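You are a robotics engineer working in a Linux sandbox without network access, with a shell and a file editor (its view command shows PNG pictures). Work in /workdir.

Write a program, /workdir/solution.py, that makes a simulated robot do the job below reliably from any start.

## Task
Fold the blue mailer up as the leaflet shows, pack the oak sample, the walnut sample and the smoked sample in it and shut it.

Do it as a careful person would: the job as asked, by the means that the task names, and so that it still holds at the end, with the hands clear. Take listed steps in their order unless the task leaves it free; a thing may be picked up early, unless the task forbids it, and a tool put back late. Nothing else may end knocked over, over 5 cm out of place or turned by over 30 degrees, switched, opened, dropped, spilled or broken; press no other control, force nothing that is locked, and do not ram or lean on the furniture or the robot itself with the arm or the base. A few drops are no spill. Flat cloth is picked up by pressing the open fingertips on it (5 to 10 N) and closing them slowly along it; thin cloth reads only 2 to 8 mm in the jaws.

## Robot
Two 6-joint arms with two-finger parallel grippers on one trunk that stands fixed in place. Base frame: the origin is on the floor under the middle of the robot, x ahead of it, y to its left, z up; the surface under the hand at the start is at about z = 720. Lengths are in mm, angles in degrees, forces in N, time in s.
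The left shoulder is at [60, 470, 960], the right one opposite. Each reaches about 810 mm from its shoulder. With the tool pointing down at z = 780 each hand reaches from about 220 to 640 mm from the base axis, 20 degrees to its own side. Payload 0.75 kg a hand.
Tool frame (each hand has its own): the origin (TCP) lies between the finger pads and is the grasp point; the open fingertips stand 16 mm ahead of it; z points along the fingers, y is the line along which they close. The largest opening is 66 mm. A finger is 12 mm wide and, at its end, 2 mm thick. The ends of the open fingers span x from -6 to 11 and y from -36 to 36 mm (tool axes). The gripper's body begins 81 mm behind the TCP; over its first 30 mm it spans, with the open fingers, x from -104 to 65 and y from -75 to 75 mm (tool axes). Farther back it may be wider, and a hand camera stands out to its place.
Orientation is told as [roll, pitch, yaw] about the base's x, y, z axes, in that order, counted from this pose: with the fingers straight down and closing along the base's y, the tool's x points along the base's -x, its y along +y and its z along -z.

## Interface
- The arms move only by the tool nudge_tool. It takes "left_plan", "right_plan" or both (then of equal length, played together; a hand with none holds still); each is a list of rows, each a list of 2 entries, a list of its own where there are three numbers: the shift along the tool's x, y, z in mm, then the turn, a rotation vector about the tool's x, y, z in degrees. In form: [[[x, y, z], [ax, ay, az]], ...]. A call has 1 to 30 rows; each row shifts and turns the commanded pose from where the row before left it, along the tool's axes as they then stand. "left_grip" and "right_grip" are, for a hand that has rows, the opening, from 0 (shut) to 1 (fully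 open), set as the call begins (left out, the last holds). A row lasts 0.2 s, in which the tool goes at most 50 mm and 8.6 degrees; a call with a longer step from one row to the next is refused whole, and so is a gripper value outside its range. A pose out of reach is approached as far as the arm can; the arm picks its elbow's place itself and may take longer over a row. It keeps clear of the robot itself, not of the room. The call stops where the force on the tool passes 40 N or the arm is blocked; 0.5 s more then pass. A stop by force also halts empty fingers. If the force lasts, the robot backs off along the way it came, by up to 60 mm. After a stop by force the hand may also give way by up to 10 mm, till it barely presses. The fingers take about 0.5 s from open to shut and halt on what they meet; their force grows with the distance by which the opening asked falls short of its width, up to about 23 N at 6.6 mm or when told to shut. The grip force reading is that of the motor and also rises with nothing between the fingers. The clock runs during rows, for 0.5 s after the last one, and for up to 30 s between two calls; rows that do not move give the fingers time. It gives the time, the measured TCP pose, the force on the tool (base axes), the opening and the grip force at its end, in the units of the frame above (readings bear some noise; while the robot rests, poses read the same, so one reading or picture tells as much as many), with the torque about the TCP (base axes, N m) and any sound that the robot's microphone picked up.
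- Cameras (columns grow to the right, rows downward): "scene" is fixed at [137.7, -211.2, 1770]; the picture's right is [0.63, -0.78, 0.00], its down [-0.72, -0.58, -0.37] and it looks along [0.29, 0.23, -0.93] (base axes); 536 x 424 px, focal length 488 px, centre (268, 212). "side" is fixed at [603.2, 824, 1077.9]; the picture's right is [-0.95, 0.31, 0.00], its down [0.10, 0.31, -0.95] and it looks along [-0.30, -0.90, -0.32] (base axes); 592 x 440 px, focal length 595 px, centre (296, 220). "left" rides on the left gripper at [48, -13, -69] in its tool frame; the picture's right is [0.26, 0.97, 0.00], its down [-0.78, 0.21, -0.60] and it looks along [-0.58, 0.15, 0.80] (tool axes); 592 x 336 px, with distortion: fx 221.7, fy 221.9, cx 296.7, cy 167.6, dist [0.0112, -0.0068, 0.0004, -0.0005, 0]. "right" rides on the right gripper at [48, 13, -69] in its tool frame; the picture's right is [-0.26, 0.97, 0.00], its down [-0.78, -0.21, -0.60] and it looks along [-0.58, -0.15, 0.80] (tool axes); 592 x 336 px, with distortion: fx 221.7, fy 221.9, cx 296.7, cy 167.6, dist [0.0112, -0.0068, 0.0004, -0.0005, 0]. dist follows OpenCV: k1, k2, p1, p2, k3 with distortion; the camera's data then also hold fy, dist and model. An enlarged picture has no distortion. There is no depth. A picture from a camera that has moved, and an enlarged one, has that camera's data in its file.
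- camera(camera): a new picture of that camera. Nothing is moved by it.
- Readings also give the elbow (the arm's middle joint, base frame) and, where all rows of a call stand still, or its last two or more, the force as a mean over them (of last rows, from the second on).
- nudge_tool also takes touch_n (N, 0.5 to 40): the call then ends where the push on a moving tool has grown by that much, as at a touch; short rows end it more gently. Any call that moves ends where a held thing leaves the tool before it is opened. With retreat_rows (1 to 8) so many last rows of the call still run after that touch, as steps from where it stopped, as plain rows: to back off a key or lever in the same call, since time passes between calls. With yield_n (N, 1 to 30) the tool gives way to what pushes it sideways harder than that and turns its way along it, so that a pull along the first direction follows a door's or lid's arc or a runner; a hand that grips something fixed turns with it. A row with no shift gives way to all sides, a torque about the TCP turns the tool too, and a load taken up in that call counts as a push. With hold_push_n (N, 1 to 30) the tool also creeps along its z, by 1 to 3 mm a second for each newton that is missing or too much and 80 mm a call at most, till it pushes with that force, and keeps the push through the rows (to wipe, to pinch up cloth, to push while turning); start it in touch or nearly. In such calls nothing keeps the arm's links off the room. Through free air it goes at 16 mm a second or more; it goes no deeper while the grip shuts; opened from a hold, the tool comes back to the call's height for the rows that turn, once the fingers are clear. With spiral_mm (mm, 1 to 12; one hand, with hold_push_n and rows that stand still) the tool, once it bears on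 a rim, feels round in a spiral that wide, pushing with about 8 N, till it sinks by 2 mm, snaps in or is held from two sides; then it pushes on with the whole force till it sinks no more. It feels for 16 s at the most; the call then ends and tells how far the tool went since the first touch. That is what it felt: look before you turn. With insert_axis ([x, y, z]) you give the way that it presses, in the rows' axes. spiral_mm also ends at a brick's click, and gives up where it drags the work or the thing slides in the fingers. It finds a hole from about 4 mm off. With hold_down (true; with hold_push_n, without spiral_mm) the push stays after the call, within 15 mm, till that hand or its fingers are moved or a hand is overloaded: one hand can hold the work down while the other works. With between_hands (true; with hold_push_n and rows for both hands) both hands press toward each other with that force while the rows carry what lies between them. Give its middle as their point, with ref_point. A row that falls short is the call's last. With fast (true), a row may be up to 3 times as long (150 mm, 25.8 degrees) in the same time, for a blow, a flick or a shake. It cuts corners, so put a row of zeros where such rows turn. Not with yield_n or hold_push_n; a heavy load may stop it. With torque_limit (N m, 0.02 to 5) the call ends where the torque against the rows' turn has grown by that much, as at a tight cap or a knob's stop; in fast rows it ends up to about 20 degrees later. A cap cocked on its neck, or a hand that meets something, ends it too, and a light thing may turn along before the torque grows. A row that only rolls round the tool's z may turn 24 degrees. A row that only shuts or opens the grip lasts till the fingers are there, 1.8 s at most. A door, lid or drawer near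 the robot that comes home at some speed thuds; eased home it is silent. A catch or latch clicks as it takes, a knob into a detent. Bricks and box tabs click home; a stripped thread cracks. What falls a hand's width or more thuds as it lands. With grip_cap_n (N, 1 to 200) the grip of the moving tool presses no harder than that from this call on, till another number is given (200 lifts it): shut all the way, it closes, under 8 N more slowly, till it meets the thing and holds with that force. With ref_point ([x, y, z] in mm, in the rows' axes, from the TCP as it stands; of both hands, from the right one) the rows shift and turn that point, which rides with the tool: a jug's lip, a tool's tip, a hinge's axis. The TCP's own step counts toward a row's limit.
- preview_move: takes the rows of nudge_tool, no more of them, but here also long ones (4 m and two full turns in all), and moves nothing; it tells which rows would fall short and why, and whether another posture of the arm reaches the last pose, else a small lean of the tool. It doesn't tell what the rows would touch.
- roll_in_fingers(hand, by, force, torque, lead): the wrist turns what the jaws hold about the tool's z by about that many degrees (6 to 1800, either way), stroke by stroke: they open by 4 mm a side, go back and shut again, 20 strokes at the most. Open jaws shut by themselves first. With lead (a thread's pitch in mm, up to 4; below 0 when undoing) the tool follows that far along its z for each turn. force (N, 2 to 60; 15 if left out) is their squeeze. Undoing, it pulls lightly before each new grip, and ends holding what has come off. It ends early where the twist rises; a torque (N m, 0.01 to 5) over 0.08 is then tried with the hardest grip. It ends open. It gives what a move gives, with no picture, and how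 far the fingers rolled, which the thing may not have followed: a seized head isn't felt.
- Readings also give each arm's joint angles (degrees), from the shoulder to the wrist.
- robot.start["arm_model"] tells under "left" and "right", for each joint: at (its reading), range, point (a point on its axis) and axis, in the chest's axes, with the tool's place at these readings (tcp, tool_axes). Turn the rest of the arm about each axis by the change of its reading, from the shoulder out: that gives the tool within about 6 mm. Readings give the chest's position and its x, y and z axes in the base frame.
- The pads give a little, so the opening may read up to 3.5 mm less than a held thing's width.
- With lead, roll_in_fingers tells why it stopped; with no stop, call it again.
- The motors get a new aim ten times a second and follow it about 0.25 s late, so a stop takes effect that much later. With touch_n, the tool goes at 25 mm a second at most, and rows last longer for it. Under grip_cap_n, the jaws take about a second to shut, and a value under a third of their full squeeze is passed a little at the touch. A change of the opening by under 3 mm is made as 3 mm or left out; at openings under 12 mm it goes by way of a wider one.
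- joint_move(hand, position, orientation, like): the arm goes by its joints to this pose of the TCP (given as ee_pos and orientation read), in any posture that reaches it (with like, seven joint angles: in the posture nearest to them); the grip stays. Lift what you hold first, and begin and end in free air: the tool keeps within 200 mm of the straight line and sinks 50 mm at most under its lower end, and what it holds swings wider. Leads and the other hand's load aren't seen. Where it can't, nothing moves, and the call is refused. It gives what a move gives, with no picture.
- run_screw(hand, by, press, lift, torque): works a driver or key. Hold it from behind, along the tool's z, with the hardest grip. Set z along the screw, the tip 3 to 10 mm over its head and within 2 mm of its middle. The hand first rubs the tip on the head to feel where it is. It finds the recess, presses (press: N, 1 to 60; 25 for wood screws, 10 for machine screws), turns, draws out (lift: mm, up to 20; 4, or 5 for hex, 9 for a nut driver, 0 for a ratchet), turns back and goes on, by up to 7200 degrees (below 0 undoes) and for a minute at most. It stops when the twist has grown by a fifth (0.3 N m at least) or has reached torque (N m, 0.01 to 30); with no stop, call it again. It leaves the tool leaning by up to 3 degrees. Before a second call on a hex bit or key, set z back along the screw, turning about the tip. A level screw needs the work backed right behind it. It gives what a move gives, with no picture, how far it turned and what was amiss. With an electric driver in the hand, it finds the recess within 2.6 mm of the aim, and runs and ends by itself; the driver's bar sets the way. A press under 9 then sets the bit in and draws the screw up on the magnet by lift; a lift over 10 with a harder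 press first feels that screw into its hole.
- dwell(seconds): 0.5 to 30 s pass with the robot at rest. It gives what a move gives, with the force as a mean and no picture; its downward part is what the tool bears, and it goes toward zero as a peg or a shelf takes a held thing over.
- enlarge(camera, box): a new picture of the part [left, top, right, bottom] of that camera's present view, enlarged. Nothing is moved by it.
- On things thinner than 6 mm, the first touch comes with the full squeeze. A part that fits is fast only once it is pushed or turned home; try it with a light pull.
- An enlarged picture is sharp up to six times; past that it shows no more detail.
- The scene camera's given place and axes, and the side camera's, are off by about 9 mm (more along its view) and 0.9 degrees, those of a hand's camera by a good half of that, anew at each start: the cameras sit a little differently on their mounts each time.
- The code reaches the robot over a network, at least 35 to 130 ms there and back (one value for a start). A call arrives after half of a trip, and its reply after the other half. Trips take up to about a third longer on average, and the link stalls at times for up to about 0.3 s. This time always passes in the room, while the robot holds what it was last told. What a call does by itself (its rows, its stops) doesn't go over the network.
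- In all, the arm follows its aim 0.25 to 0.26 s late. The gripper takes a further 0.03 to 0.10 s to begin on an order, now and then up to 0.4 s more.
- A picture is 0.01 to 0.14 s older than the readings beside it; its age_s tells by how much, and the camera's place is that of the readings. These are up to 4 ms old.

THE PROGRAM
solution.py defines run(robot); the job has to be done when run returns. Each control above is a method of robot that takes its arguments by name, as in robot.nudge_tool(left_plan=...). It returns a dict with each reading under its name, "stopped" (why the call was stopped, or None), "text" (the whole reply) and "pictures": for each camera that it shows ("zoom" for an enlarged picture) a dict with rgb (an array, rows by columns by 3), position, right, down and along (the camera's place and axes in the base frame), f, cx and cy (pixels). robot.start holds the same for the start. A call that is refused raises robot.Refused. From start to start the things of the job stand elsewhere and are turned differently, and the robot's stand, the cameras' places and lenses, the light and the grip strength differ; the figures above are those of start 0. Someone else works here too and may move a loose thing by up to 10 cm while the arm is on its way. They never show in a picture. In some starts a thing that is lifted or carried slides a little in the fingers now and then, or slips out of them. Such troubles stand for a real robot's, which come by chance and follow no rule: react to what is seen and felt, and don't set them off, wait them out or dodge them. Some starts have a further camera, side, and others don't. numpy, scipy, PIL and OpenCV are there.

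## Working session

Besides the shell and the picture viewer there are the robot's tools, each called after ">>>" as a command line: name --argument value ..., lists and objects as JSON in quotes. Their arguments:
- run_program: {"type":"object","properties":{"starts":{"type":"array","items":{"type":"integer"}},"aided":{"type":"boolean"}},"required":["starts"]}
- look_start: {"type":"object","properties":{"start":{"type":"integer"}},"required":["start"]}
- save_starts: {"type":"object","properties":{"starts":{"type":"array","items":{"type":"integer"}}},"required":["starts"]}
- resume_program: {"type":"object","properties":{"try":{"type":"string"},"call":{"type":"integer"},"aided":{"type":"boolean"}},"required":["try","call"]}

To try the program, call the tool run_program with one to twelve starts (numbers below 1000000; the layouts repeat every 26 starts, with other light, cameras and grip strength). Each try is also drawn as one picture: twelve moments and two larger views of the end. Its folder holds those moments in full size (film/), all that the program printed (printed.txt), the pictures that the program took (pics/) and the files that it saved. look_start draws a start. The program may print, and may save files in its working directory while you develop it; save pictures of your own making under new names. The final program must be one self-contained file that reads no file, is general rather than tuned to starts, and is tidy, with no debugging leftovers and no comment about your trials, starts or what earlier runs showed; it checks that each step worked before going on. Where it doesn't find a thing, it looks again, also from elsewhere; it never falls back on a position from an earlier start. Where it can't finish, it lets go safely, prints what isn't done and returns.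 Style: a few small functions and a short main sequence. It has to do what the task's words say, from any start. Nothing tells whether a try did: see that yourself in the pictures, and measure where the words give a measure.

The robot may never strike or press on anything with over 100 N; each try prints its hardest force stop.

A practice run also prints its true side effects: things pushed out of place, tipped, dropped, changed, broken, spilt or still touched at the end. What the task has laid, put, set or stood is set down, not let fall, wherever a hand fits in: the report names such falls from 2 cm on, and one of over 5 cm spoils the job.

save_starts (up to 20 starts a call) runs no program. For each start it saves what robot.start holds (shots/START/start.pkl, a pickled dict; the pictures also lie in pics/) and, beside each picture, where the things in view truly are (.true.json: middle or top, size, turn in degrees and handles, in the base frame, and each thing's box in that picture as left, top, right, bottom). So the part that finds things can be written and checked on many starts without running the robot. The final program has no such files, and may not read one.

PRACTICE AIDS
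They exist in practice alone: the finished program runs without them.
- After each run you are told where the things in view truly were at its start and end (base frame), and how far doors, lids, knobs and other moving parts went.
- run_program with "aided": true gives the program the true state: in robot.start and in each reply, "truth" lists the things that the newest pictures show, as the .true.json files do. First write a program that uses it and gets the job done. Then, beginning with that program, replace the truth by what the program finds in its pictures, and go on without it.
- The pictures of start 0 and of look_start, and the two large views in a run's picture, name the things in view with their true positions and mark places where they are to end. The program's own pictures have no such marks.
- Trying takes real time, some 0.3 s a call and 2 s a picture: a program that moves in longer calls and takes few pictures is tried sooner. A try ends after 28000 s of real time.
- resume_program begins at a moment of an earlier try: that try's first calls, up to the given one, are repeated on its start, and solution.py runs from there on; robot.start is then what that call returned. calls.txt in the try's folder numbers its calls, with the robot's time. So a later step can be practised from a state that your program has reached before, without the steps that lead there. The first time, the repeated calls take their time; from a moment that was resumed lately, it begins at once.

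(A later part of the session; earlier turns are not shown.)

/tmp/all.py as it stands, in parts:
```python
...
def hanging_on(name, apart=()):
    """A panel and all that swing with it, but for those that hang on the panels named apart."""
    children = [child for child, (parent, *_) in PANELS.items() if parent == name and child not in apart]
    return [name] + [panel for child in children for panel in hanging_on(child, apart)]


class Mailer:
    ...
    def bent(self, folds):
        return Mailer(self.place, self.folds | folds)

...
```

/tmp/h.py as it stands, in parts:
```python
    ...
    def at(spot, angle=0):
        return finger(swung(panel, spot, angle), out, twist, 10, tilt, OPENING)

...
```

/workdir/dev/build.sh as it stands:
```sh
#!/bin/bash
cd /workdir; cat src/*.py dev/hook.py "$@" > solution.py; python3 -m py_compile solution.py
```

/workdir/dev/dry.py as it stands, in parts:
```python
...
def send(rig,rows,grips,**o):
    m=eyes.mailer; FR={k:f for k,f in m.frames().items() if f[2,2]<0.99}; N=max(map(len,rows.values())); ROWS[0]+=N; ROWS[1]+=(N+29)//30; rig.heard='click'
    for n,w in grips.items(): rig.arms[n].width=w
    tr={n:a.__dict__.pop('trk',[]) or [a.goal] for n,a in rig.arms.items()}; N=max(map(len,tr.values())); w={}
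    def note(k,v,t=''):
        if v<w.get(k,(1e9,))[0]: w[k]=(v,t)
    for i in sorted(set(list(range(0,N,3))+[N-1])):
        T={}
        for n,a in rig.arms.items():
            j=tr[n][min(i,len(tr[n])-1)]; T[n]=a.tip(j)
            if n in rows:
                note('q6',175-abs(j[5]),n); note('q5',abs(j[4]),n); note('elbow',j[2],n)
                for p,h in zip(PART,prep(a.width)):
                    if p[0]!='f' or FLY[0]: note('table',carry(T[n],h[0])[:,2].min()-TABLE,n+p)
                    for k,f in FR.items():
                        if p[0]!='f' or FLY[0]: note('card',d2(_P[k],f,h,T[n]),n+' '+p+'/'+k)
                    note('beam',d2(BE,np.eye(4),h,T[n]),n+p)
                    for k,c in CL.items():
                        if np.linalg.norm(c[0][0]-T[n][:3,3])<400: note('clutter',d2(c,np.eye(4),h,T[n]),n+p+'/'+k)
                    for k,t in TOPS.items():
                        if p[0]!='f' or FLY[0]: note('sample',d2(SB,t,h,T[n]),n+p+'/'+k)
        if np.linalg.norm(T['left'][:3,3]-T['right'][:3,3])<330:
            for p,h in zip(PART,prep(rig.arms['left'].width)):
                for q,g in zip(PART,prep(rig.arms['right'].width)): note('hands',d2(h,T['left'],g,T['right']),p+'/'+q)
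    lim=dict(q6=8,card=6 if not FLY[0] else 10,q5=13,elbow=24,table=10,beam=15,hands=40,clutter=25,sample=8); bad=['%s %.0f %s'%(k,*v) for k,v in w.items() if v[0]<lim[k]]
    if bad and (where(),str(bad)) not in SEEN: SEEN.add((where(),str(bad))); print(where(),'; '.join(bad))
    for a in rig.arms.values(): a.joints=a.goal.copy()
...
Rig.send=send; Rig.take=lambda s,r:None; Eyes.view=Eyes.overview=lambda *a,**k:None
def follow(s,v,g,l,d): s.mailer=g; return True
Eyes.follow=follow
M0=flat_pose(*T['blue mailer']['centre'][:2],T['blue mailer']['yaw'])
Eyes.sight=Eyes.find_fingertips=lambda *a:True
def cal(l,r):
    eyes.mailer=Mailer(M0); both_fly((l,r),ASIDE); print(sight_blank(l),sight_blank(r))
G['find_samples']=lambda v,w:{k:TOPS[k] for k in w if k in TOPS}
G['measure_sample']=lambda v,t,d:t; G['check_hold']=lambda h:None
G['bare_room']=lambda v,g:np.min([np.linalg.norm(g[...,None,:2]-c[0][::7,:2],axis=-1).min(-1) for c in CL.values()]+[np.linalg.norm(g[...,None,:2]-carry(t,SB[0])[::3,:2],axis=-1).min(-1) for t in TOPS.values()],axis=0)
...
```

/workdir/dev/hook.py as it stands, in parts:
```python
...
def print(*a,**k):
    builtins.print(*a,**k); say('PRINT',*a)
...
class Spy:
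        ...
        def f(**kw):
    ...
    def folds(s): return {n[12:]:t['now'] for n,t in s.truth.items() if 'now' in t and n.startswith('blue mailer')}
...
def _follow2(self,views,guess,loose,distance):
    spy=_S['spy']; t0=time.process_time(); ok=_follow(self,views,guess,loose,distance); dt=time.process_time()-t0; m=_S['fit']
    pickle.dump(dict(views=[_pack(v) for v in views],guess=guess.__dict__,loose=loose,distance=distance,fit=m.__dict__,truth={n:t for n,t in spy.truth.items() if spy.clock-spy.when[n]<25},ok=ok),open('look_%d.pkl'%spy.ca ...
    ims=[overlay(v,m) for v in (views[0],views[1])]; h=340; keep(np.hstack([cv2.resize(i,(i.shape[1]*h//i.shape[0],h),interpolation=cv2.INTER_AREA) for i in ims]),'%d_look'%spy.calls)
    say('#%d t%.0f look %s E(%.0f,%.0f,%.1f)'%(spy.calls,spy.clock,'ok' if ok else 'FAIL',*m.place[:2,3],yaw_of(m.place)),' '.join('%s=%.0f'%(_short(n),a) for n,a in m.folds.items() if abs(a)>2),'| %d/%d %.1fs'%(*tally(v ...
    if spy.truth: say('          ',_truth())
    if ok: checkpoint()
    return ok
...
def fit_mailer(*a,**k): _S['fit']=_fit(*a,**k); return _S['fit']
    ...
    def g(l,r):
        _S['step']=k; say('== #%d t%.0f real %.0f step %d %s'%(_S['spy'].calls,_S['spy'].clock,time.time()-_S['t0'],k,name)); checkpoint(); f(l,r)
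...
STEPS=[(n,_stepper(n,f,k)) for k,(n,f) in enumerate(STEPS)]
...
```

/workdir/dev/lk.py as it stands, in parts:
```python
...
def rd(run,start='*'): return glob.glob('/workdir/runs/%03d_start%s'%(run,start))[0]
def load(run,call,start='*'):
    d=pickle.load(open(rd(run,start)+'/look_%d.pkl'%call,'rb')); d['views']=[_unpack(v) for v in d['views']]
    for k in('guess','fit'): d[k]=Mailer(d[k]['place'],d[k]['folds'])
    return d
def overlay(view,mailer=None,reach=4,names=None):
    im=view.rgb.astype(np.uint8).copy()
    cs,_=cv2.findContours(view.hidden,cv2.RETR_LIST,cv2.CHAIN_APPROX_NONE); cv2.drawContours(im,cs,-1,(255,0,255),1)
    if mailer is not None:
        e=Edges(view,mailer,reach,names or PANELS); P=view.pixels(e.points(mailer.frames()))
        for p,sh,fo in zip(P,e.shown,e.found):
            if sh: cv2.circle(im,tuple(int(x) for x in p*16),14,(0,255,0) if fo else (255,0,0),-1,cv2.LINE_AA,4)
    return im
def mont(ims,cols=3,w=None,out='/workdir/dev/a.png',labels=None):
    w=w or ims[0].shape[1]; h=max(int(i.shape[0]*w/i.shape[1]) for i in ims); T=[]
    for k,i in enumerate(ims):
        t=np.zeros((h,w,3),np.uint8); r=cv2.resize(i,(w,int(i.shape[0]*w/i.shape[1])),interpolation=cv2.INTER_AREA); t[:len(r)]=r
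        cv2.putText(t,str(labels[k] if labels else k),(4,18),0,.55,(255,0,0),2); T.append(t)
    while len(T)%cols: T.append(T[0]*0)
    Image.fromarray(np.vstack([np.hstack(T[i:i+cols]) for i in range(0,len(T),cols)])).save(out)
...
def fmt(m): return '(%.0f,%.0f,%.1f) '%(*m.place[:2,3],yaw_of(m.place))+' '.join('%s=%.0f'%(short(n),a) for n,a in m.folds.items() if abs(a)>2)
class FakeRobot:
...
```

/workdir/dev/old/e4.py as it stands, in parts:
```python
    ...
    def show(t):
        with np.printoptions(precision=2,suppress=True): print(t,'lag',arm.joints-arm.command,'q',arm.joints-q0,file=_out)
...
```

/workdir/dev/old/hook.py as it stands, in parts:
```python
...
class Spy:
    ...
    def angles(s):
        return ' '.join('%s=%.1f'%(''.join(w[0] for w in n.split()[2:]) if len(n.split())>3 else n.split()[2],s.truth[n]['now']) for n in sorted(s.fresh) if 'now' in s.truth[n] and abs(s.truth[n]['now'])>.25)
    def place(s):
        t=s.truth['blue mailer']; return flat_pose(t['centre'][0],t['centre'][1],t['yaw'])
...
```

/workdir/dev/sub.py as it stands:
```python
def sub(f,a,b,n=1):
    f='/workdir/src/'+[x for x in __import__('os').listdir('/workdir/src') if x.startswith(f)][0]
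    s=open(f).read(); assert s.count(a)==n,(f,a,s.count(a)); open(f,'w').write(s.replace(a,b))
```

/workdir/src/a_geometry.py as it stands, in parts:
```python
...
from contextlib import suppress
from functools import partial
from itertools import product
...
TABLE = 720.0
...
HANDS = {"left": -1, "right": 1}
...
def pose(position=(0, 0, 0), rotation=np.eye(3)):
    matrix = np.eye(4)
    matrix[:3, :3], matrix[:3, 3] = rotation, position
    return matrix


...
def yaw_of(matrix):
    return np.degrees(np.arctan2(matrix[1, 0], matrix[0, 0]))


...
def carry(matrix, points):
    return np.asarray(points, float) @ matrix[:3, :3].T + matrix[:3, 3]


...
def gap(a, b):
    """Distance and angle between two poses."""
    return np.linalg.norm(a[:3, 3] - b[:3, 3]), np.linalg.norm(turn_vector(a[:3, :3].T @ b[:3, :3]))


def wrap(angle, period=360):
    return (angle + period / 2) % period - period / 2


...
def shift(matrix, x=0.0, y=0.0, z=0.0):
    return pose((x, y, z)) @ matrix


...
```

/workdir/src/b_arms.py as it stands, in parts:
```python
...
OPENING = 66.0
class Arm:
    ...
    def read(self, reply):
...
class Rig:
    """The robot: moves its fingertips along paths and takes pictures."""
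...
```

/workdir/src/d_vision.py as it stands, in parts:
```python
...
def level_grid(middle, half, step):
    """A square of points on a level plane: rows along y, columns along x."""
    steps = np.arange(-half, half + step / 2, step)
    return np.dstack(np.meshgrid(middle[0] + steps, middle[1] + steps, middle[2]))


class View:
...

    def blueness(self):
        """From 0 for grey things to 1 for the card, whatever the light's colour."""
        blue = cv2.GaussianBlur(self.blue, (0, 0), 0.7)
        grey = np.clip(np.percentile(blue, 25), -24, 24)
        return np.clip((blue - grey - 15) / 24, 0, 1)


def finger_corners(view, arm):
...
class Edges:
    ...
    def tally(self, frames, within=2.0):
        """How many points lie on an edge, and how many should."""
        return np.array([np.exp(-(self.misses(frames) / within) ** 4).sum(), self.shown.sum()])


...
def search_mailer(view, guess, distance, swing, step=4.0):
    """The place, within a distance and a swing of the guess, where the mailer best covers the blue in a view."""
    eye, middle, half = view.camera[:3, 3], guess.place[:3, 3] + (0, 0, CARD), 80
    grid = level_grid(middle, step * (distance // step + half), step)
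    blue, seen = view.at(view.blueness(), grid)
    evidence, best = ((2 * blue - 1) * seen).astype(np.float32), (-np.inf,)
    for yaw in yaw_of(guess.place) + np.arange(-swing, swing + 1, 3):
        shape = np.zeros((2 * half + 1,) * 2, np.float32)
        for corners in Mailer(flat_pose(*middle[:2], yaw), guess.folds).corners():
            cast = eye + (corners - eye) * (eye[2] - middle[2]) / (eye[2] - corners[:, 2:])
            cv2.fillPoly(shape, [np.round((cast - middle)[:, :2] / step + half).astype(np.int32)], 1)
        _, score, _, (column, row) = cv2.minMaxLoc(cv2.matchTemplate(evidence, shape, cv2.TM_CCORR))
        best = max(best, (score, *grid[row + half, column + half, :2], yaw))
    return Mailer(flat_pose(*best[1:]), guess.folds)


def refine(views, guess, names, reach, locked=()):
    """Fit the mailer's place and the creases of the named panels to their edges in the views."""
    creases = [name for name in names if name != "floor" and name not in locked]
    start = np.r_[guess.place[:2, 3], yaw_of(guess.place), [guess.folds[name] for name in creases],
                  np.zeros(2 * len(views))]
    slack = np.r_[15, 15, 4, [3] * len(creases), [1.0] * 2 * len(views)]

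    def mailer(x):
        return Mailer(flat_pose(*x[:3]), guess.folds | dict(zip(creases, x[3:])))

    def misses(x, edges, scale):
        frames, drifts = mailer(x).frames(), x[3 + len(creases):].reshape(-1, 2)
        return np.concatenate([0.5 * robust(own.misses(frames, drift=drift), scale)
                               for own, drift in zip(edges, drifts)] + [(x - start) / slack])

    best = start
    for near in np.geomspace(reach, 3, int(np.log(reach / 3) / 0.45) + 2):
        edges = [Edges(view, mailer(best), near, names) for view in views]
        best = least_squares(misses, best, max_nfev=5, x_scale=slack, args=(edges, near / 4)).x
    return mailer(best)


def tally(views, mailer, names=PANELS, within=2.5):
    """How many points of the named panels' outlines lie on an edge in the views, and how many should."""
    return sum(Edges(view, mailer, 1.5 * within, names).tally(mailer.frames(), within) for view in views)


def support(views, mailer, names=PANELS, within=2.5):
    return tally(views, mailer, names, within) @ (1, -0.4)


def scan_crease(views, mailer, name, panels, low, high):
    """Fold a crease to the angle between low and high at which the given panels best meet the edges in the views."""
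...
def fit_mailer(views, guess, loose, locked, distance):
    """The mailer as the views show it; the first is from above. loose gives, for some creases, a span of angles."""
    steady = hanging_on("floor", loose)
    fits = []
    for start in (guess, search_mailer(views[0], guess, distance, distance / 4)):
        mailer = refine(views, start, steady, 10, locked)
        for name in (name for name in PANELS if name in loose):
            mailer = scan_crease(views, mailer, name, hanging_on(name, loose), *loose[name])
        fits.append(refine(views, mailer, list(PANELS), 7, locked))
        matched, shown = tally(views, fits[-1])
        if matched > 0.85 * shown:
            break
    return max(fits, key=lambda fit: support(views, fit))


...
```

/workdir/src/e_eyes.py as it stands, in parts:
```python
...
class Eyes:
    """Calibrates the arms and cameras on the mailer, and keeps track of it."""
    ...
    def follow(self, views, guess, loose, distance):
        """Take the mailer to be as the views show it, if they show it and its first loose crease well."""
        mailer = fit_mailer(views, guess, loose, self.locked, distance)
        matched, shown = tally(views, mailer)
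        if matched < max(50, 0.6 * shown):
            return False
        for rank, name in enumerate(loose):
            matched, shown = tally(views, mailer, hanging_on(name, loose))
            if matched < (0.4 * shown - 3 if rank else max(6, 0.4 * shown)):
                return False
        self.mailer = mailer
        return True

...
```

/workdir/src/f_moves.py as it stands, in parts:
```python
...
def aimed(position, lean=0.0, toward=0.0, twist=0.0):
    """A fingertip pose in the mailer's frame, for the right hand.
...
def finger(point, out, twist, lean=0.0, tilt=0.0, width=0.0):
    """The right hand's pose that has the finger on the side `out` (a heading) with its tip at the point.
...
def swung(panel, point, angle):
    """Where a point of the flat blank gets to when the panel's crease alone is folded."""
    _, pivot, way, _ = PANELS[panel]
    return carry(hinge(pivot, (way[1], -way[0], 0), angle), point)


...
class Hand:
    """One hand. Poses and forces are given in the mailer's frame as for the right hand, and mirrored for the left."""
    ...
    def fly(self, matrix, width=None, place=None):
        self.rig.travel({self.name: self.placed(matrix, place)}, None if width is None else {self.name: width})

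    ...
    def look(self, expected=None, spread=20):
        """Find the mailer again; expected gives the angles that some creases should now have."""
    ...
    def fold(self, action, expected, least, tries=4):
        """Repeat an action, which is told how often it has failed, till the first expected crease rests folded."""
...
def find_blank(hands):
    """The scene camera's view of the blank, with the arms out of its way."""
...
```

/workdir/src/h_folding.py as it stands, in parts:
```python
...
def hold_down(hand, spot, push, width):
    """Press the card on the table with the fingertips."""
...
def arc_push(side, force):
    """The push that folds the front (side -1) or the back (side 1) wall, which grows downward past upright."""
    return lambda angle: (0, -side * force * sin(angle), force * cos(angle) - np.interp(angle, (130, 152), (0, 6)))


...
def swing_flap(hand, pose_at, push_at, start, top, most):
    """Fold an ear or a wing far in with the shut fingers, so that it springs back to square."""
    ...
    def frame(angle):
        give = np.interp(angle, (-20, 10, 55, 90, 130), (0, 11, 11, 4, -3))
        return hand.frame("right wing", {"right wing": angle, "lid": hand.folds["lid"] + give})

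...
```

```bash
cd /workdir; cat > dev/s1.py <<'E'
import sys; sys.path.insert(0,'/workdir/dev')
from sub import sub
sub('h','''return finger(swung(panel, spot, angle), out, twist, 10, tilt, OPENING)''','''return finger(swung(panel, spot, angle), out, twist, 10 + angle / 4, tilt, OPENING)''')
sub('h','''        return finger(swung("front", (25, -98.8, -0.7), angle), -90, 0, 10, 15, 40)

    start, top = min(hand.folds["front"] - 30, 55), 152 + 2 * failures''','''        radius = np.interp(angle, (60, 85, 100, 140), (47, 55, 55, 47))
        return finger(swung("front", (-25, -51.5 - radius, -0.7), angle), -90, 0, 10, 20, 40)

    start, top = min(hand.folds["front"] - 30, 55), 147 + failures ** 2''')
sub('h','''    hold_down(left, aimed((185, 0, 5), 30), (0, 0, -14), 60)
    right.look()
    right.fold(crease_front, {"front": 90, "left front ear": -20, "right front ear": -20}, 84)''','''    hold_down(left, aimed((180, 8, 5), 35), (0, -2, -15), 60)
    right.look()
    right.fold(crease_front, {"front": 90, "left front ear": -25, "right front ear": -25}, 83)''')
sub('h','''"left back ear": -15, "right back ear": -15}''','''"left back ear": -25, "right back ear": -25}''')
sub('h','''153 + 2 * failures, arc_push(1, 3)''','''150 + 3 * failures, arc_push(1, 3)''')
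sub('h','''    hand.fly(shift(pose_at(start), 100, 0, 50), 0)
    hand.go([shift(pose_at(start), 55, 0, 10), pose_at(start)], 15)
''','''    hand.fly(pose_at(start) @ pose((0, 0, -110)), 0)
    hand.go(pose_at(start), 15)
''')
sub('h','''        twist = np.interp(angle, (-30, 60, 150), (5, -22, -30)) if side > 0 else np.interp(angle, (0, 150), (-10, 2))
        return aimed(carry(hand.frame(ear, {ear: angle}), (117, side * 67.5, -5)), 48, twist, twist)
''','''        twist = np.interp(angle, (-60, 60, 150), (20, -22, -30) if side > 0 else (-15, -5, 2))
        out = np.interp(angle, (-40, 20), (1, 0))
        return aimed(carry(hand.frame(ear, {ear: angle}), (117 + 8 * out, side * (67.5 + 12 * out), -5)),
                     48, twist, twist)
''')
sub('h','''        top = (153 if side > 0 else 158) + 3 * failures
        swing_flap(hand, behind, lambda angle: 1.5 * hand.frame(ear, {ear: angle})[:3, 2], -50, top, 3 + failures)
''','''        start, top = min(hand.folds[f"{hand.name} {wall} ear"], -15) - 28, (153 if side > 0 else 158) + 3 * failures
        swing_flap(hand, behind, lambda angle: 1.5 * hand.frame(ear, {ear: angle})[:3, 2], start, top, 3 + failures)
''')
E
python3 dev/s1.py; sed -i 's/hands=40/hands=28/' dev/dry.py
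# dry: approach of swing_flap checks the fingers too; EAR env sets the ears' rest
python3 - <<'E'
s=open('/workdir/dev/dry.py').read()
s=s.replace("def follow(s,v,g,l,d): s.mailer=g; return True","""def follow(s,v,g,l,d):
    s.mailer=g.bent({k:float(os.environ.get('EAR',-25)) for k,a in g.folds.items() if a==-25}); return True
_go=Hand.go
def go(s,path,speed=20,*a,**k):
    FLY[0]=traceback.extract_stack()[-2].name=='swing_flap' and s.at()[0,3]>150 and speed==15
    try: _go(s,path,speed,*a,**k)
    finally: FLY[0]=0
Hand.go=go""")
open('/workdir/dev/dry.py','w').write(s)
E
EAR=-40 python3 dev/dry.py 1 2 10
```

```text
== 2 raising the back wall 10s 2
raise_back>lift_back[hand.sweep(under, 1, 92, 10, arc_push(1, 1] hands 22 D405/f+
raise_back>lift_back[hand.sweep(under, 92, 35)] hands 23 D405/f+
== 3 raising the front wall 95s 32
lift_front>catch_edge[hand.fly(at(edge + 7 * outward + (0, 0, 70] hands 21 D405/f-
lift_front>catch_edge[hand.go(at(edge + 7 * outward + (0, 0, 7))] hands 25 f-/f-
lift_front>catch_edge[hand.go(at(edge + 7 * outward), 3)] hands 25 f-/f-
lift_front>catch_edge[hand.press((0, 0, -4))] hands 25 f-/f-
lift_front>catch_edge[hand.go(at(edge), 1, (0, 0, -2) - push * o] hands 21 f-/f-
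lift_front>catch_edge[hand.sweep(partial(at, edge), 0, top, 4, g] q5 13 right; hands 22 f-/f-
lift_front>catch_edge[hand.sweep(partial(at, edge), top, 15, 5, ] q5 13 right; hands 23 f-/f-
lift_front>catch_edge[hand.go([at(edge + 14 * outward, 15), at(e] q5 13 right; hands 27 f-/f-
lift_front>catch_edge[hand.go(at(edge - 5 * outward + (0, 0, 1.8] hands 20 f-/f-
raise_front>lift_front[hand.sweep(under, 2, 105, 10, arc_push(-1,] hands 23 f-/f-
raise_front>lift_front[hand.sweep(under, 105, 45)] hands 27 D405/D405
== 4 creasing them 171s 62
crease_walls>crease_back[hand.sweep(low, 132, top, 0.8, push, 6)] card 5 right rail/right wing
== 5 folding the ears in 304s 111
swing_ear>swing_flap[hand.go(pose_at(start), 15)] card 1 right f+/right back ear
swing_ear>swing_flap[hand.sweep(pose_at, start, top, 6, push_at] card 6 right rail/right wing
swing_ear>swing_flap[hand.fly(pose_at(start) @ pose((0, 0, -110] beam -12 rightrail
swing_ear>swing_flap[hand.go(pose_at(start), 15)] q6 6 right; card -1 right f-/right front ear; beam -14 rightrail
swing_ear>swing_flap[hand.sweep(pose_at, start, top, 6, push_at] q6 6 right; beam 5 rightrail; card 1 right rail/right wing
swing_ear>swing_flap[hand.sweep(pose_at, top, 70)] card 3 right rail/right wing
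swing_ear>swing_flap[hand.go(pose_at(start), 15)] card 1 left f-/left back ear
swing_ear>swing_flap[hand.sweep(pose_at, start, top, 6, push_at] card 6 left rail/left wing
swing_ear>swing_flap[hand.fly(pose_at(start) @ pose((0, 0, -110] beam -12 leftrail
swing_ear>swing_flap[hand.go(pose_at(start), 15)] q6 7 left; card -1 left f+/left front ear; beam -14 leftrail
swing_ear>swing_flap[hand.sweep(pose_at, start, top, 6, push_at] q6 7 left; beam 5 leftrail; card 1 left rail/left wing
swing_ear>swing_flap[hand.sweep(pose_at, top, 70)] card 3 left rail/left wing
== 6 making the side walls 482s 164
close_side>latch_side[hand.go(astride(64, depth, 26), 4, (0, 0, ] card 6 left cam/left wing
close_side>latch_side[hand.go(astride(85, 4, 0), 1, (0, 0, -8))] card 5 left cam/lid
close_side>latch_side[hand.press(STILL)] card 6 left cam/left wing
grip>grip[self.send({name: [np.eye(4)] * rows for na] card 6 left cam/left wing
close_side>latch_side[hand.go([astride(45, 30, 62), astride(40, ] card 6 left cam/left wing
close_side>roll_side[hand.go([rolled(angle) for angle in (15, 3] card 5 right cam/right wing
close_side>roll_side[hand.go([rolled(90), astride(43, 48, 60, 8] card 5 right cam/right wing
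close_side>latch_side[hand.go(astride(90 - width, height, width)] card 5 right cam/right wing
close_side>latch_side[hand.go(astride(64, depth, 26), 4, (0, 0, ] card 5 right cam/right wing
close_side>latch_side[hand.press(STILL)] card 5 right cam/right wing
close_side>latch_side[hand.go(astride(85, depth, 0), 3, width=0)] card 5 right cam/right wing
grip>grip[self.send({name: [np.eye(4)] * rows for na] card 5 right cam/right wing
close_side>latch_side[hand.go(astride(85, 4, 0), 1, (0, 0, -8))] card 4 right cam/right wing
close_side>latch_side[hand.press(STILL)] card 4 right cam/right wing
grip>grip[self.send({name: [np.eye(4)] * rows for na] card 4 right cam/right wing
close_side>latch_side[hand.go(astride(52, 14, 62), 8, width=62)] card 4 right cam/right wing
close_side>latch_side[hand.go([astride(45, 30, 62), astride(40, ] card 5 right cam/right wing
close_side>latch_side[hand.go(astride(190, 120, 62), 30)] card 6 right cam/tuck
== 7 packing the oak sample 670s 244
  pick oak left [637. 219.  31.] [ -0. -30.   0.]
  put [560. 310. 736.  -0.]
  pick oak left [560. 310.  -0.] [ -0. -18.   0.]
  put [378.  20. 739.   0.]
== 8 packing the walnut sample 781s 283
  pick walnut left [521. 218.  79.] [ -0. -18.   0.]
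  put [378. -30. 739.   0.]
== 9 packing the smoked sample 841s 303
  pick smoked right [ 570. -425.  -87.] [ -0. -18.   0.]
  put [378.  -5. 755.   0.]
== 10 bending the tuck flap and the wings 898s 323
bend_flaps>pinch_wall[hand.go(way_in[-1], 8)] card 4 right rail/right wing
grip>grip[self.send({name: [np.eye(4)] * rows for na] card 4 right rail/right wing
bend_flaps>pinch_wall[hand.press((0, 0, -force))] card 4 right rail/right wing
bend_flaps>unpinch_wall[hand.press(STILL)] card 4 right rail/right wing
end 1056s 372
```

```bash
cd /workdir; cat > dev/s1.py <<'E'
import sys; sys.path.insert(0,'/workdir/dev')
from sub import sub
sub('h','''10 + angle / 4, tilt''','''10 + angle / 8, tilt''')
sub('h','''(20, -22, -30) if side > 0 else (-15, -5, 2))''','''(15, -22, -30) if side > 0 else (0, -5, 2))''')
E
python3 dev/s1.py; EAR=-40 python3 dev/dry.py 1 3 5 | grep -v "f-/f-"
cat > dev/x.py <<'E'
UPTO=6
STEPS[1]=('skip',lambda l,r:None)
SNAP=True
E
dev/build.sh dev/x.py
cat > dev/sumwalls.sh <<'E'
#!/bin/bash
for d in /workdir/runs/$1_start*; do echo "--- ${d##*_}"; awk '/step '$2' /{p=1} /step '$3' /{p=0} p' $d/log.txt | grep -E "snap hold|PRINT|(right|left) [a-z]+_[a-z]+|T\(" | awk '/(right|left) [a-z]+_[a-z]+/&&!/PRINT/{printf "\n%s %s %s:",substr($3,1,1),$4,$5; n=1; next} /snap hold/{ $1="";$2="";$3=""; printf " HOLD%s",$0; next} /PRINT/{printf " [%s]",substr($0,7,60); next} n{ printf " REST %s",$0; n=0}' | tr -s ' ' | sed 's/ tilt 0//g; s/\.0)/)/g' | grep -v '^$'; done
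E
chmod +x dev/sumwalls.sh
cat > dev/t1.py <<'E'
exec(open('/workdir/dev/lk.py').read())
ims=[]
for c in (600,603,607):
    d=load(53,c,32); print(fmt(d['fit']),[tally([v],d['fit']) for v in d['views']])
    ims+=[overlay(v,d['fit']) for v in d['views'][:2]]
ims[2]=np.array(Image.open(rd(53,34)+'/pics/005_scene.png').convert('RGB'))
ims[4]=np.array(Image.open(rd(53,34)+'/pics/007_scene.png').convert('RGB'))
mont(ims,2,760)
E
python3 dev/t1.py
```

```text
== 3 raising the front wall 10s 2
lift_front>catch_edge[hand.fly(at(edge + 7 * outward + (0, 0, 70] hands 21 D405/f-
lift_front>catch_edge[hand.sweep(partial(at, edge), 0, top, 4, g] hands 20 D405/rail
raise_front>lift_front[hand.sweep(under, 105, 45)] hands 27 D405/D405
== 4 creasing them 87s 32
crease_back>push_back[hand.fly(shift(behind(start), x=80), width] table -24 rightf-
!!! crease_back>push_back[hand.go(behind(start), 10)] the right hand cannot reach [528. -95. 704.]
crease back: the right hand cannot reach [528. -95. 704.]
== 5 folding the ears in 195s 77
swing_ear>swing_flap[hand.go(pose_at(start), 15)] card -2 right f+/right back ear
swing_ear>swing_flap[hand.sweep(pose_at, start, top, 6, push_at] card 6 right rail/right wing
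swing_ear>swing_flap[hand.go(pose_at(start), 15)] card -8 right f-/right front ear
swing_ear>swing_flap[hand.sweep(pose_at, start, top, 6, push_at] card 1 right rail/right wing
swing_ear>swing_flap[hand.sweep(pose_at, top, 70)] card 3 right rail/right wing
swing_ear>swing_flap[hand.go(pose_at(start), 15)] card -2 left f-/left back ear
swing_ear>swing_flap[hand.sweep(pose_at, start, top, 6, push_at] card 6 left rail/left wing
swing_ear>swing_flap[hand.go(pose_at(start), 15)] card -8 left f+/left front ear
swing_ear>swing_flap[hand.sweep(pose_at, start, top, 6, push_at] card 1 left rail/left wing
swing_ear>swing_flap[hand.sweep(pose_at, top, 70)] card 3 left rail/left wing
end 366s 130
(383,9,-91.0) front=90 back=89 lfe=90 lbe=90 lw=2 lo=90 lt=88 li=92 rfe=90 rbe=90 ro=90 rt=88 ri=92 [array([216.4, 287. ]), array([ 92.9, 254. ])]
(383,10,-90.8) front=90 back=88 tuck=5 lfe=90 lbe=90 lo=90 lt=88 li=92 rfe=90 rbe=90 rw=3 ro=90 rt=88 ri=92 [array([125.3, 287. ]), array([123.3, 168. ]), array([134.6, 255. ])]
(383,12,-90.8) front=90 back=88 tuck=6 lfe=90 lbe=90 lw=4 lo=90 lt=88 li=92 rfe=90 rbe=90 rw=2 ro=90 rt=88 ri=92 [array([116., 285.]), array([184.6, 309. ]), array([117.4, 163. ]), array([145.1, 264. ])]
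```

View /workdir/dev/a.png

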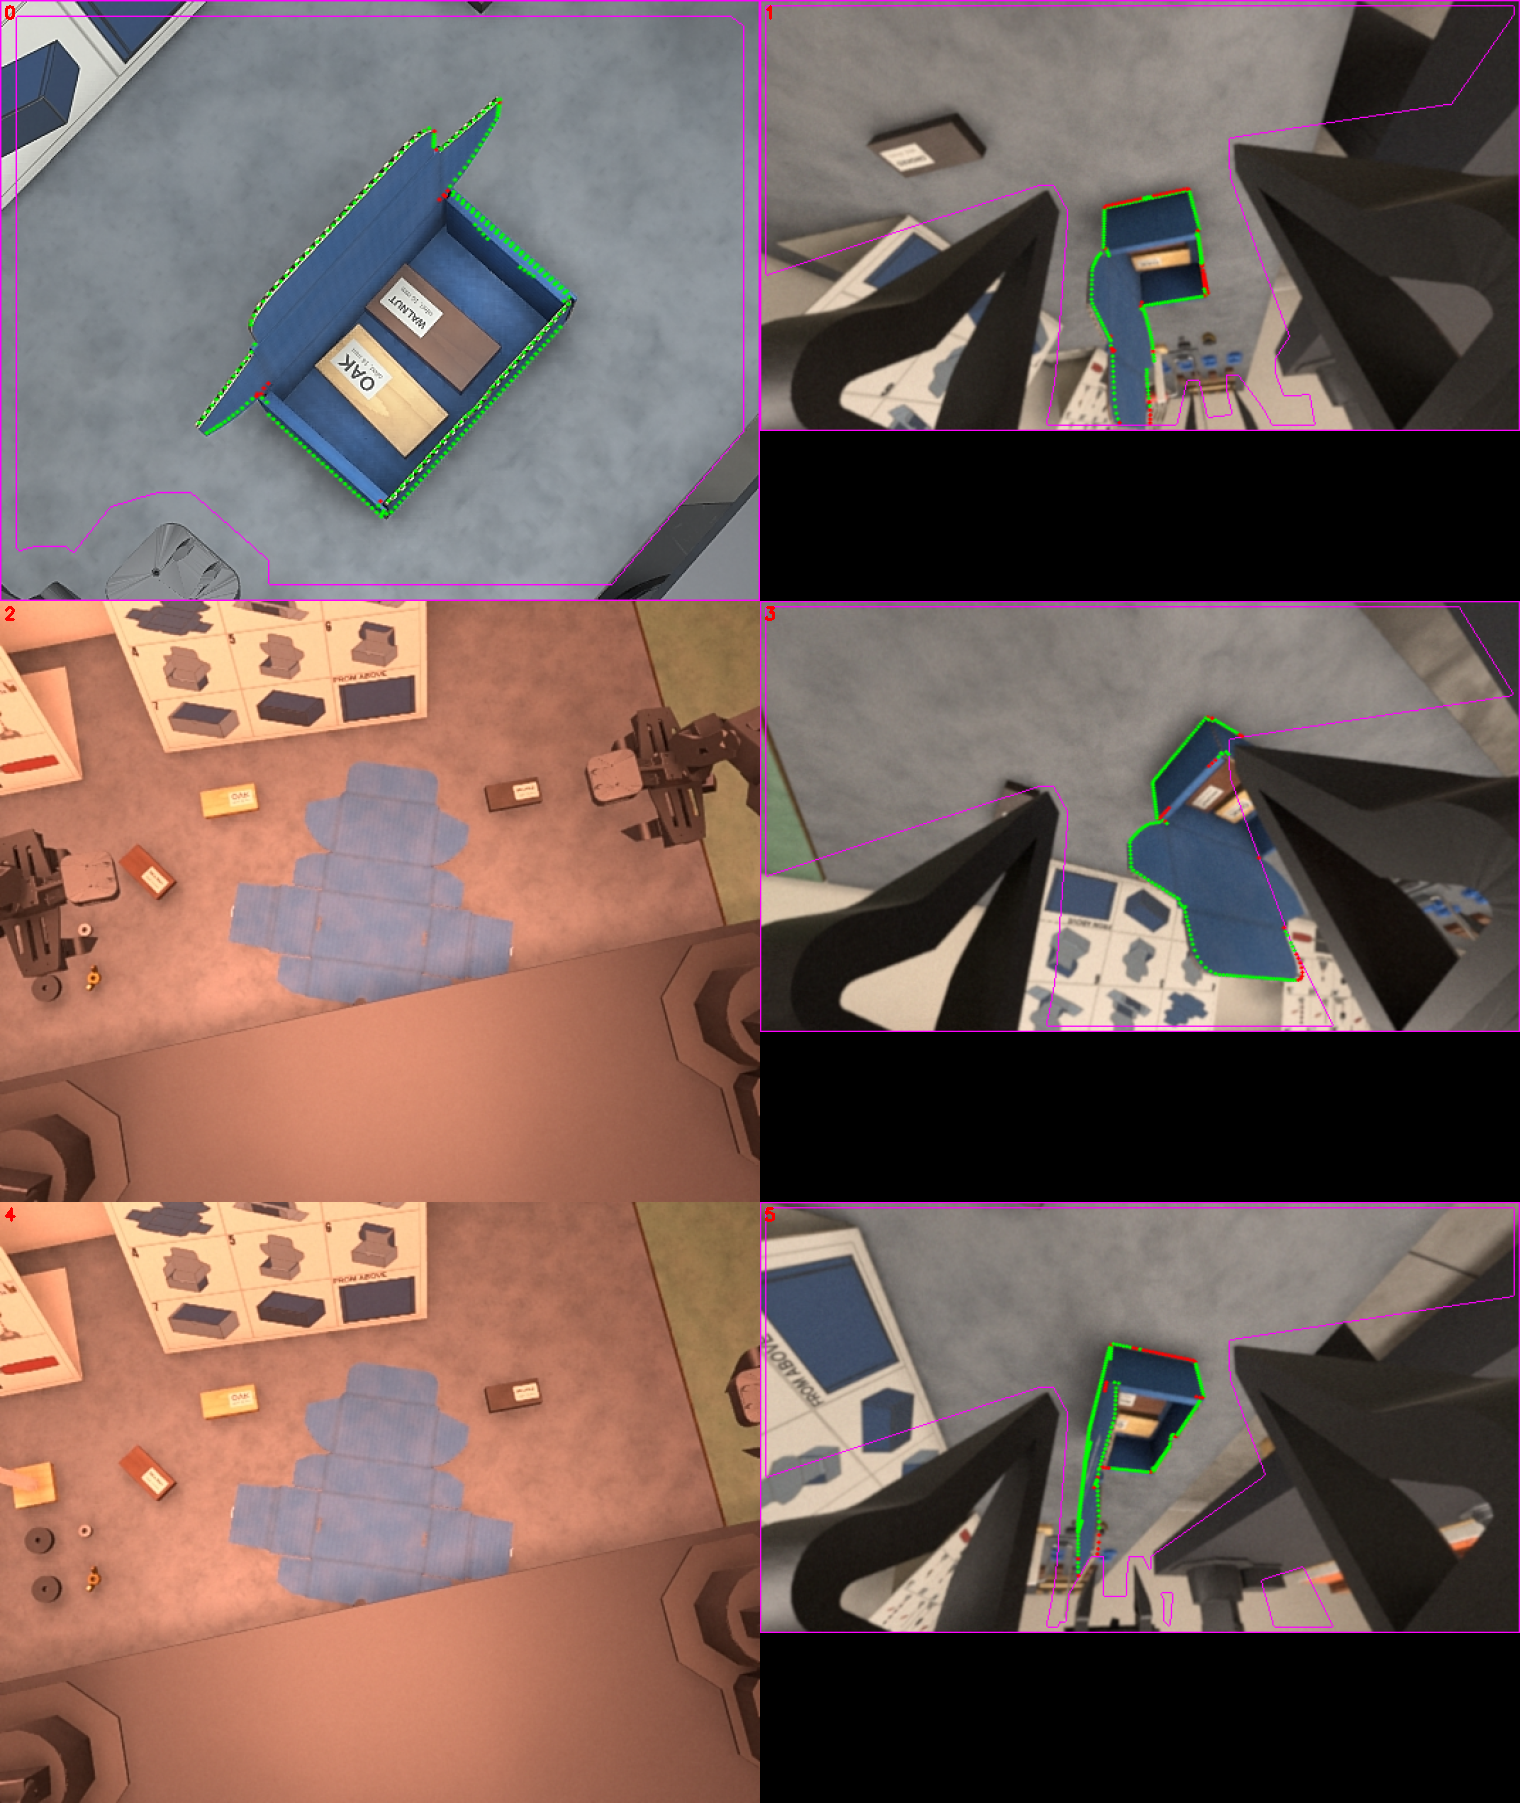

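```bash
cd /workdir; cat > dev/s1.py <<'E'
import sys; sys.path.insert(0,'/workdir/dev')
from sub import sub
sub('d','''
    def blueness(self):
        """From 0 for grey things to 1 for the card, whatever the light's colour."""
        blue = cv2.GaussianBlur(self.blue, (0, 0), 0.7)
        grey = np.clip(np.percentile(blue, 25), -24, 24)
        return np.clip((blue - grey - 15) / 24, 0, 1)
''','')
sub('d','''    blue, seen = view.at(view.blueness(), grid)
    evidence, best = ((2 * blue - 1) * seen).astype(np.float32), (-np.inf,)
''','''    blue, seen = view.at(cv2.GaussianBlur(view.blue, (0, 0), 0.7), grid)
    table = np.percentile(blue[seen], 30) if seen.any() else 0
    evidence, best = (np.clip((blue - table - 30) / 12, -1, 1) * seen).astype(np.float32), (-np.inf,)
''')
sub('d','''    """Fit the mailer's place and the creases of the named panels to their edges in the views."""''','''    """Fit the mailer's place and the named panels' creases to the views, whose cameras drift till they agree."""''')
sub('d','''args=(edges, near / 4)).x
    return mailer(best)''','''args=(edges, near / 4)).x
    for view, drift in zip(views, best[3 + len(creases):].reshape(-1, 2)):
        view.camera = view.camera @ pose((*-drift, 0))
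    return mailer(best)''')
sub('d','''    """The mailer as the views show it; the first is from above. loose gives, for some creases, a span of angles."""
    steady = hanging_on("floor", loose)
    fits = []
    for start in (guess, search_mailer(views[0], guess, distance, distance / 4)):
        mailer = refine(views, start, steady, 10, locked)
        for name in (name for name in PANELS if name in loose):
            mailer = scan_crease(views, mailer, name, hanging_on(name, loose), *loose[name])
        fits.append(refine(views, mailer, list(PANELS), 7, locked))
        matched, shown = tally(views, fits[-1])
        if matched > 0.85 * shown:
            break
    return max(fits, key=lambda fit: support(views, fit))
''','''    """The views, made to agree, and the mailer that they show. loose gives, for some creases, a span of angles."""
    fits = []
    for start in (guess, search_mailer(views[0], guess, distance, distance / 4)):
        own = [copy(view) for view in views]
        mailer = refine(own, start, hanging_on("floor", loose), 10, locked)
        for name in (name for name in PANELS if name in loose):
            mailer = scan_crease(own, mailer, name, hanging_on(name, loose), *loose[name])
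        fits.append((own, refine(own, mailer, list(PANELS), 7, locked)))
        matched, shown = tally(*fits[-1])
        if matched > 0.85 * shown:
            break
    return max(fits, key=lambda fit: support(*fit))
''')
sub('e','''        mailer = fit_mailer(views, guess, loose, self.locked, distance)''','''        views, mailer = fit_mailer(views, guess, loose, self.locked, distance)''')
sub('a','''from functools import partial''','''from copy import copy
from functools import partial''')
s=open('/workdir/dev/hook.py').read()
s=s.replace("dt=time.process_time()-t0; m=_S['fit']","dt=time.process_time()-t0; vs,m=_S['fit']")
s=s.replace("fit=m.__dict__,truth=","fit=m.__dict__,locked=set(self.locked),truth=")
s=s.replace("    ims=[overlay(v,m) for v in (views[0],views[1])]","    views=vs; ims=[overlay(v,m) for v in (views[0],views[1])]")
open('/workdir/dev/hook.py','w').write(s)
E
python3 dev/s1.py; nproc
cat > dev/t2.py <<'E'
# refit all look dumps of a run with the current src; compare with truth
exec(open('/workdir/dev/lk.py').read())
from multiprocessing import Pool
TN={'front':'front wall','back':'back wall','lid':'lid','tuck':'tuck flap'}
for h in HANDS: TN|={h+' front ear':h+' front ear',h+' back ear':h+' back ear',h+' wing':h+' lid wing',h+' outer':h+' outer wall'}
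def one(f):
    run,start=f.split('/')[-2].split('_start'); call=int(f.split('_')[-1][:-4]); d=load(int(run),call,start); g=d['guess']
    locked=d.get('locked') or {k for h in HANDS if g.folds[h+' top']==88 for k in (h+' outer',h+' top',h+' inner','front',h+' front ear',h+' back ear')}
    vs,m=fit_mailer(d['views'],g,d['loose'],locked,d['distance']); a,b=tally(vs,m); a0,b0=tally(d['views'],d['fit'])
    err={k:(m.folds[k]-d['truth']['blue mailer '+TN[k]]['now'],d['fit'].folds[k]-d['truth']['blue mailer '+TN[k]]['now']) for k in d['loose'] if k in TN and 'blue mailer '+TN[k] in d['truth']}
    drift=max(gap(v.camera,w.camera)[0] for v,w in zip(vs,d['views']))
    return start,call,a/b,a0/b0,err,gap(m.place,d['fit'].place),drift,[tuple(tally(vs,m,hanging_on(n,d['loose']))) for n in d['loose']][:1]
fs=sorted(glob.glob('/workdir/runs/%s_start*/look_*.pkl'%sys.argv[1]))
R=Pool(os.cpu_count()).map(one,fs); pickle.dump(R,open('/workdir/dev/R.pkl','wb'))
print(len(R),'ratio new',np.percentile([r[2] for r in R],[0,2,10,50])*100,'old',np.percentile([r[3] for r in R],[0,2,10,50])*100,'drift',np.percentile([r[6] for r in R],[50,90,100]),'moved',np.percentile([r[5][0] for r in R],[50,90,100]))
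for r in sorted(R,key=lambda r:r[2])[:6]: print(r[:2],'%.2f %.2f'%r[2:4],r[7])
for k in TN:
    e=np.array([r[4][k] for r in R if k in r[4]])
    if len(e): print(k,len(e),'new',np.percentile(e[:,0],[0,10,50,90,100]),'old',np.percentile(e[:,1],[0,10,50,90,100]))
E
time OMP_NUM_THREADS=1 python3 dev/t2.py 053
```

```text
2
418 ratio new [10.9 71.9 80.  89.6] old [10.8 60.5 70.6 84.6] drift [1.5 2.3 4.6] moved [0.2 0.6 2.5]
('40', 318) 0.11 0.11 []
('40', 322) 0.12 0.12 []
('40', 315) 0.19 0.19 []
('40', 299) 0.66 0.64 [(np.float64(172.39718413723008), np.float64(227.0))]
('40', 306) 0.68 0.67 []
('26', 568) 0.71 0.61 [(np.float64(88.87600628976948), np.float64(138.0))]
front 57 new [-2.7 -1.7 -0.6  0.5  0.8] old [-2.8 -1.9 -0.8  0.5  0.8]
back 62 new [-0.7 -0.3  0.5  1.5  3.9] old [-0.8 -0.3  0.4  1.9  3.8]
lid 38 new [-11.1  -7.   -0.4   3.1   4.5] old [-11.5  -7.1   0.6   3.6   4.5]
tuck 18 new [-61.8 -59.1  -0.4   2.6   4.6] old [-61.6 -59.5  -1.7   2.7   4.6]
left front ear 26 new [-1.1 -0.4  1.4  2.   4.4] old [-1.1 -0.4  1.5  2.2  4.9]
left back ear 18 new [-2.2 -0.6  0.8  3.2 15.8] old [-1.2 -0.3  0.9  2.8 16.3]
left wing 6 new [-69.3 -67.1 -63.5 -62.  -61.9] old [-64.9 -64.6 -63.6 -62.8 -62.6]
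left outer 7 new [-41.9 -41.5 -40.4 -39.3 -38.2] old [-41.7 -41.6 -41.3 -39.9 -39.1]
right front ear 22 new [-2.3 -0.8 -0.1  1.2 16.3] old [-2.2 -1.2 -0.   2.9 16.3]
right back ear 22 new [-0.8 -0.7  1.6 27.1 33.8] old [-0.9 -0.3  2.2 26.3 33.9]
right wing 8 new [-71.  -64.9 -61.3 -15.7   0.1] old [-62.2 -62.1 -60.2 -15.5   0.4]
real	2m57.385s
user	5m47.628s
sys	0m0.837s
```

>>> save_starts --starts '[100,101,102,103,104,105,106,107,108,109,110,111,112,113,114,115,116,117,118,34]'

```text
shots/100: start.pkl, pics/000_scene.true.json, pics/000_right.true.json, pics/000_left.true.json, pics/000_side.true.json
shots/101: start.pkl, pics/000_scene.true.json, pics/000_right.true.json, pics/000_left.true.json, pics/000_side.true.json
shots/102: start.pkl, pics/000_scene.true.json, pics/000_right.true.json, pics/000_left.true.json, pics/000_side.true.json
shots/103: start.pkl, pics/000_scene.true.json, pics/000_right.true.json, pics/000_left.true.json, pics/000_side.true.json
shots/104: start.pkl, pics/000_scene.true.json, pics/000_right.true.json, pics/000_left.true.json, pics/000_side.true.json
shots/105: start.pkl, pics/000_scene.true.json, pics/000_right.true.json, pics/000_left.true.json, pics/000_side.true.json
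shots/106: start.pkl, pics/000_scene.true.json, pics/000_right.true.json, pics/000_left.true.json, pics/000_side.true.json
shots/107: start.pkl, pics/000_scene.true.json, pics/000_right.true.json, pics/000_left.true.json, pics/000_side.true.json
shots/108: start.pkl, pics/000_scene.true.json, pics/000_right.true.json, pics/000_left.true.json, pics/000_side.true.json
shots/109: start.pkl, pics/000_scene.true.json, pics/000_right.true.json, pics/000_left.true.json, pics/000_side.true.json
shots/110: start.pkl, pics/000_scene.true.json, pics/000_right.true.json, pics/000_left.true.json, pics/000_side.true.json
shots/111: start.pkl, pics/000_scene.true.json, pics/000_right.true.json, pics/000_left.true.json, pics/000_side.true.json
shots/112: start.pkl, pics/000_scene.true.json, pics/000_right.true.json, pics/000_left.true.json, pics/000_side.true.json
shots/113: start.pkl, pics/000_scene.true.json, pics/000_right.true.json, pics/000_left.true.json, pics/000_side.true.json
shots/114: start.pkl, pics/000_scene.true.json, pics/000_right.true.json, pics/000_left.true.json, pics/000_side.true.json
shots/115: start.pkl, pics/000_scene.true.json, pics/000_right.true.json, pics/000_left.true.json, pics/000_side.true.json
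shots/116: start.pkl, pics/000_scene.true.json, pics/000_right.true.json, pics/000_left.true.json, pics/000_side.true.json
shots/117: start.pkl, pics/000_scene.true.json, pics/000_right.true.json, pics/000_left.true.json, pics/000_side.true.json
shots/118: start.pkl, pics/000_scene.true.json, pics/000_right.true.json, pics/000_left.true.json, pics/000_side.true.json
shots/34: start.pkl, pics/000_scene.true.json, pics/000_right.true.json, pics/000_left.true.json, pics/000_side.true.json
```

```bash
cd /workdir; dev/build.sh dev/x.py; awk '/step 5 /{p=1} p' runs/053_start40/log.txt | cut -c1-200
cat > dev/t3.py <<'E'
# find_blank on the start pictures of all shots
exec(open('/workdir/dev/lk.py').read())
import json
from multiprocessing import Pool
def one(k):
    r=FakeRobot(); r.start=pickle.load(open('/workdir/shots/%d/start.pkl'%k,'rb')); e=Eyes(Rig(r)); e.rig.picture=lambda c,b=None:r.start['pictures'][c]
    T={t['name']:t for f in glob.glob('/workdir/shots/%d/pics/*.true.json'%k) for t in (lambda d:d if isinstance(d,list) else d['things'])(json.load(open(f)))}
    v=e.find_blank(); m=T['blue mailer']; v2=e.view('scene'); a,b=tally([v2],e.mailer,within=5)
    g=level_grid((400,0,TABLE),350,5); cast=[]
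    for c in ('scene','left','right'):
        w=e.view(c); x,s=w.at(w.blue,g); y,_=w.at(w.rgb,g); cast.append('%4d/%3d L%3d'%(np.percentile(x[s],30),np.percentile(x[s],99),np.median(y[s])))
    return '%3d %5s %3d/%3d err(%3.0f,%3.0f,%4.1f) '%(k,v is not None,a,b,*(e.mailer.place[:2,3]-m['centre'][:2]),wrap(yaw_of(e.mailer.place)-m['yaw']))+' | '.join(cast)
ks=[int(a) for a in sys.argv[1:]] or sorted(int(d.split('/')[-1]) for d in glob.glob('/workdir/shots/*'))
print('\n'.join(Pool(2).map(one,ks)))
E
OMP_NUM_THREADS=1 python3 dev/t3.py 34 $(seq 100 118)
```

```text
== #304 t638 real 328 step 5 folding the ears in
#306 t638 look ok E(372,-5,-89.9) front=87 back=92 tuck=9 lfe=-27 lbe=-14 lw=4 rfe=-16 rbe=-26 rw=3 | 520/782 1.0s
           T(365,-5,-90.0 tilt 0) lfe=-19 rbe=-28 rfe=-19
#315 t656 look FAIL E(377,2,-98.9) front=87 back=91 lid=3 tuck=10 lfe=-27 lbe=-14 rfe=-13 rbe=-23 rw=-2 | 137/716 1.0s
           T(390,-21,-100.0 tilt 44) bw=87 fw=60 lbe=-28
#318 t662 look FAIL E(377,-6,-90.9) front=92 back=96 tuck=8 lfe=-27 lbe=-14 lw=4 rfe=-16 rbe=-23 rw=6 rt=-2 | 91/843 1.4s
           T(390,-21,-100.0 tilt 44) bw=87 fw=59 lbe=-28 rbe=-28
#322 t673 look FAIL E(374,-13,-90.6) front=92 back=94 lid=3 tuck=8 lfe=-27 lbe=-13 lw=5 rfe=-18 rbe=-23 rw=4 ro=3 | 147/1244 1.8s
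           T(389,-20,-101.0 tilt 44) bw=87 fw=58 lbe=-28 rbe=-28
PRINT Stopped, because the mailer cannot be made out. Not done: folding the ears in; making the side walls; packing the oak sample; packing the walnut sample; packing the smoked sample; bending the tu
== end #334 t702 real 364
 34  True 185/191 err(  2, 12, 0.1)  -82/  9 L143 |   -7/ 82 L132 |   -6/ 84 L129
100  True 211/225 err(  5, 10,-0.3)   17/ 99 L173 |   11/ 96 L165 |   -4/ 85 L164
101  True 179/206 err(-12,-31,-0.1)   13/ 91 L185 |   -7/ 71 L157 |   20/ 92 L198
102  True 193/238 err(-16,  7, 0.4)   12/100 L130 |    2/ 92 L130 |   15/105 L145
103  True 260/271 err(  1, -9, 0.7)   13/102 L126 |   10/ 98 L149 |    6/ 96 L132
104  True  86/119 err( 13,-24, 0.3)    1/ 91 L135 |   11/101 L133 |   -3/ 87 L140
105  True 124/133 err( 11,  5, 0.3)    6/ 95 L133 |    0/ 88 L134 |    5/ 96 L183
106  True 239/278 err(  5,-11, 0.3)    0/ 92 L129 |   -1/ 92 L153 |    3/ 96 L145
107  True 273/299 err(  4,-10, 0.4)   12/102 L144 |    4/ 94 L148 |    7/ 98 L157
108  True 260/301 err( 16,-12,-0.3)    0/ 88 L154 |  -11/ 81 L146 |   -5/ 85 L153
109  True 270/289 err( -2, -7, 0.1)    2/ 94 L158 |    6/ 95 L153 |    8/ 98 L155
110  True 226/240 err(  2, -2,-0.2)    0/ 87 L145 |    3/ 79 L199 |    7/ 95 L155
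111  True 248/250 err( 12, -1, 0.2)    9/102 L157 |    1/ 91 L155 |   -8/ 84 L134
112  True 161/198 err(  9,-16, 0.3)    1/ 92 L146 |   -8/ 82 L155 |   -7/ 83 L151
113  True 248/253 err( 13,  2,-0.9)  -11/ 84 L161 |  -10/ 88 L113 |  -15/ 70 L147
114  True 169/187 err(-21, -7, 0.4)   19/108 L151 |   29/110 L173 |   12/101 L144
115  True 153/180 err(  6, -4,-0.5)   -6/ 85 L156 |  -12/ 83 L175 |   -9/ 72 L163
116  True 266/292 err(  9, -5,-0.6)   -6/ 93 L140 |  -10/ 82 L112 |    2/ 84 L151
117  True 231/270 err( -3, -6, 0.9)    1/ 95 L156 |    2/ 94 L174 |    7/ 97 L153
118  True 163/210 err(  8,  3, 0.0)   -5/ 86 L113 |   -1/ 86 L163 |   14/102 L167
```

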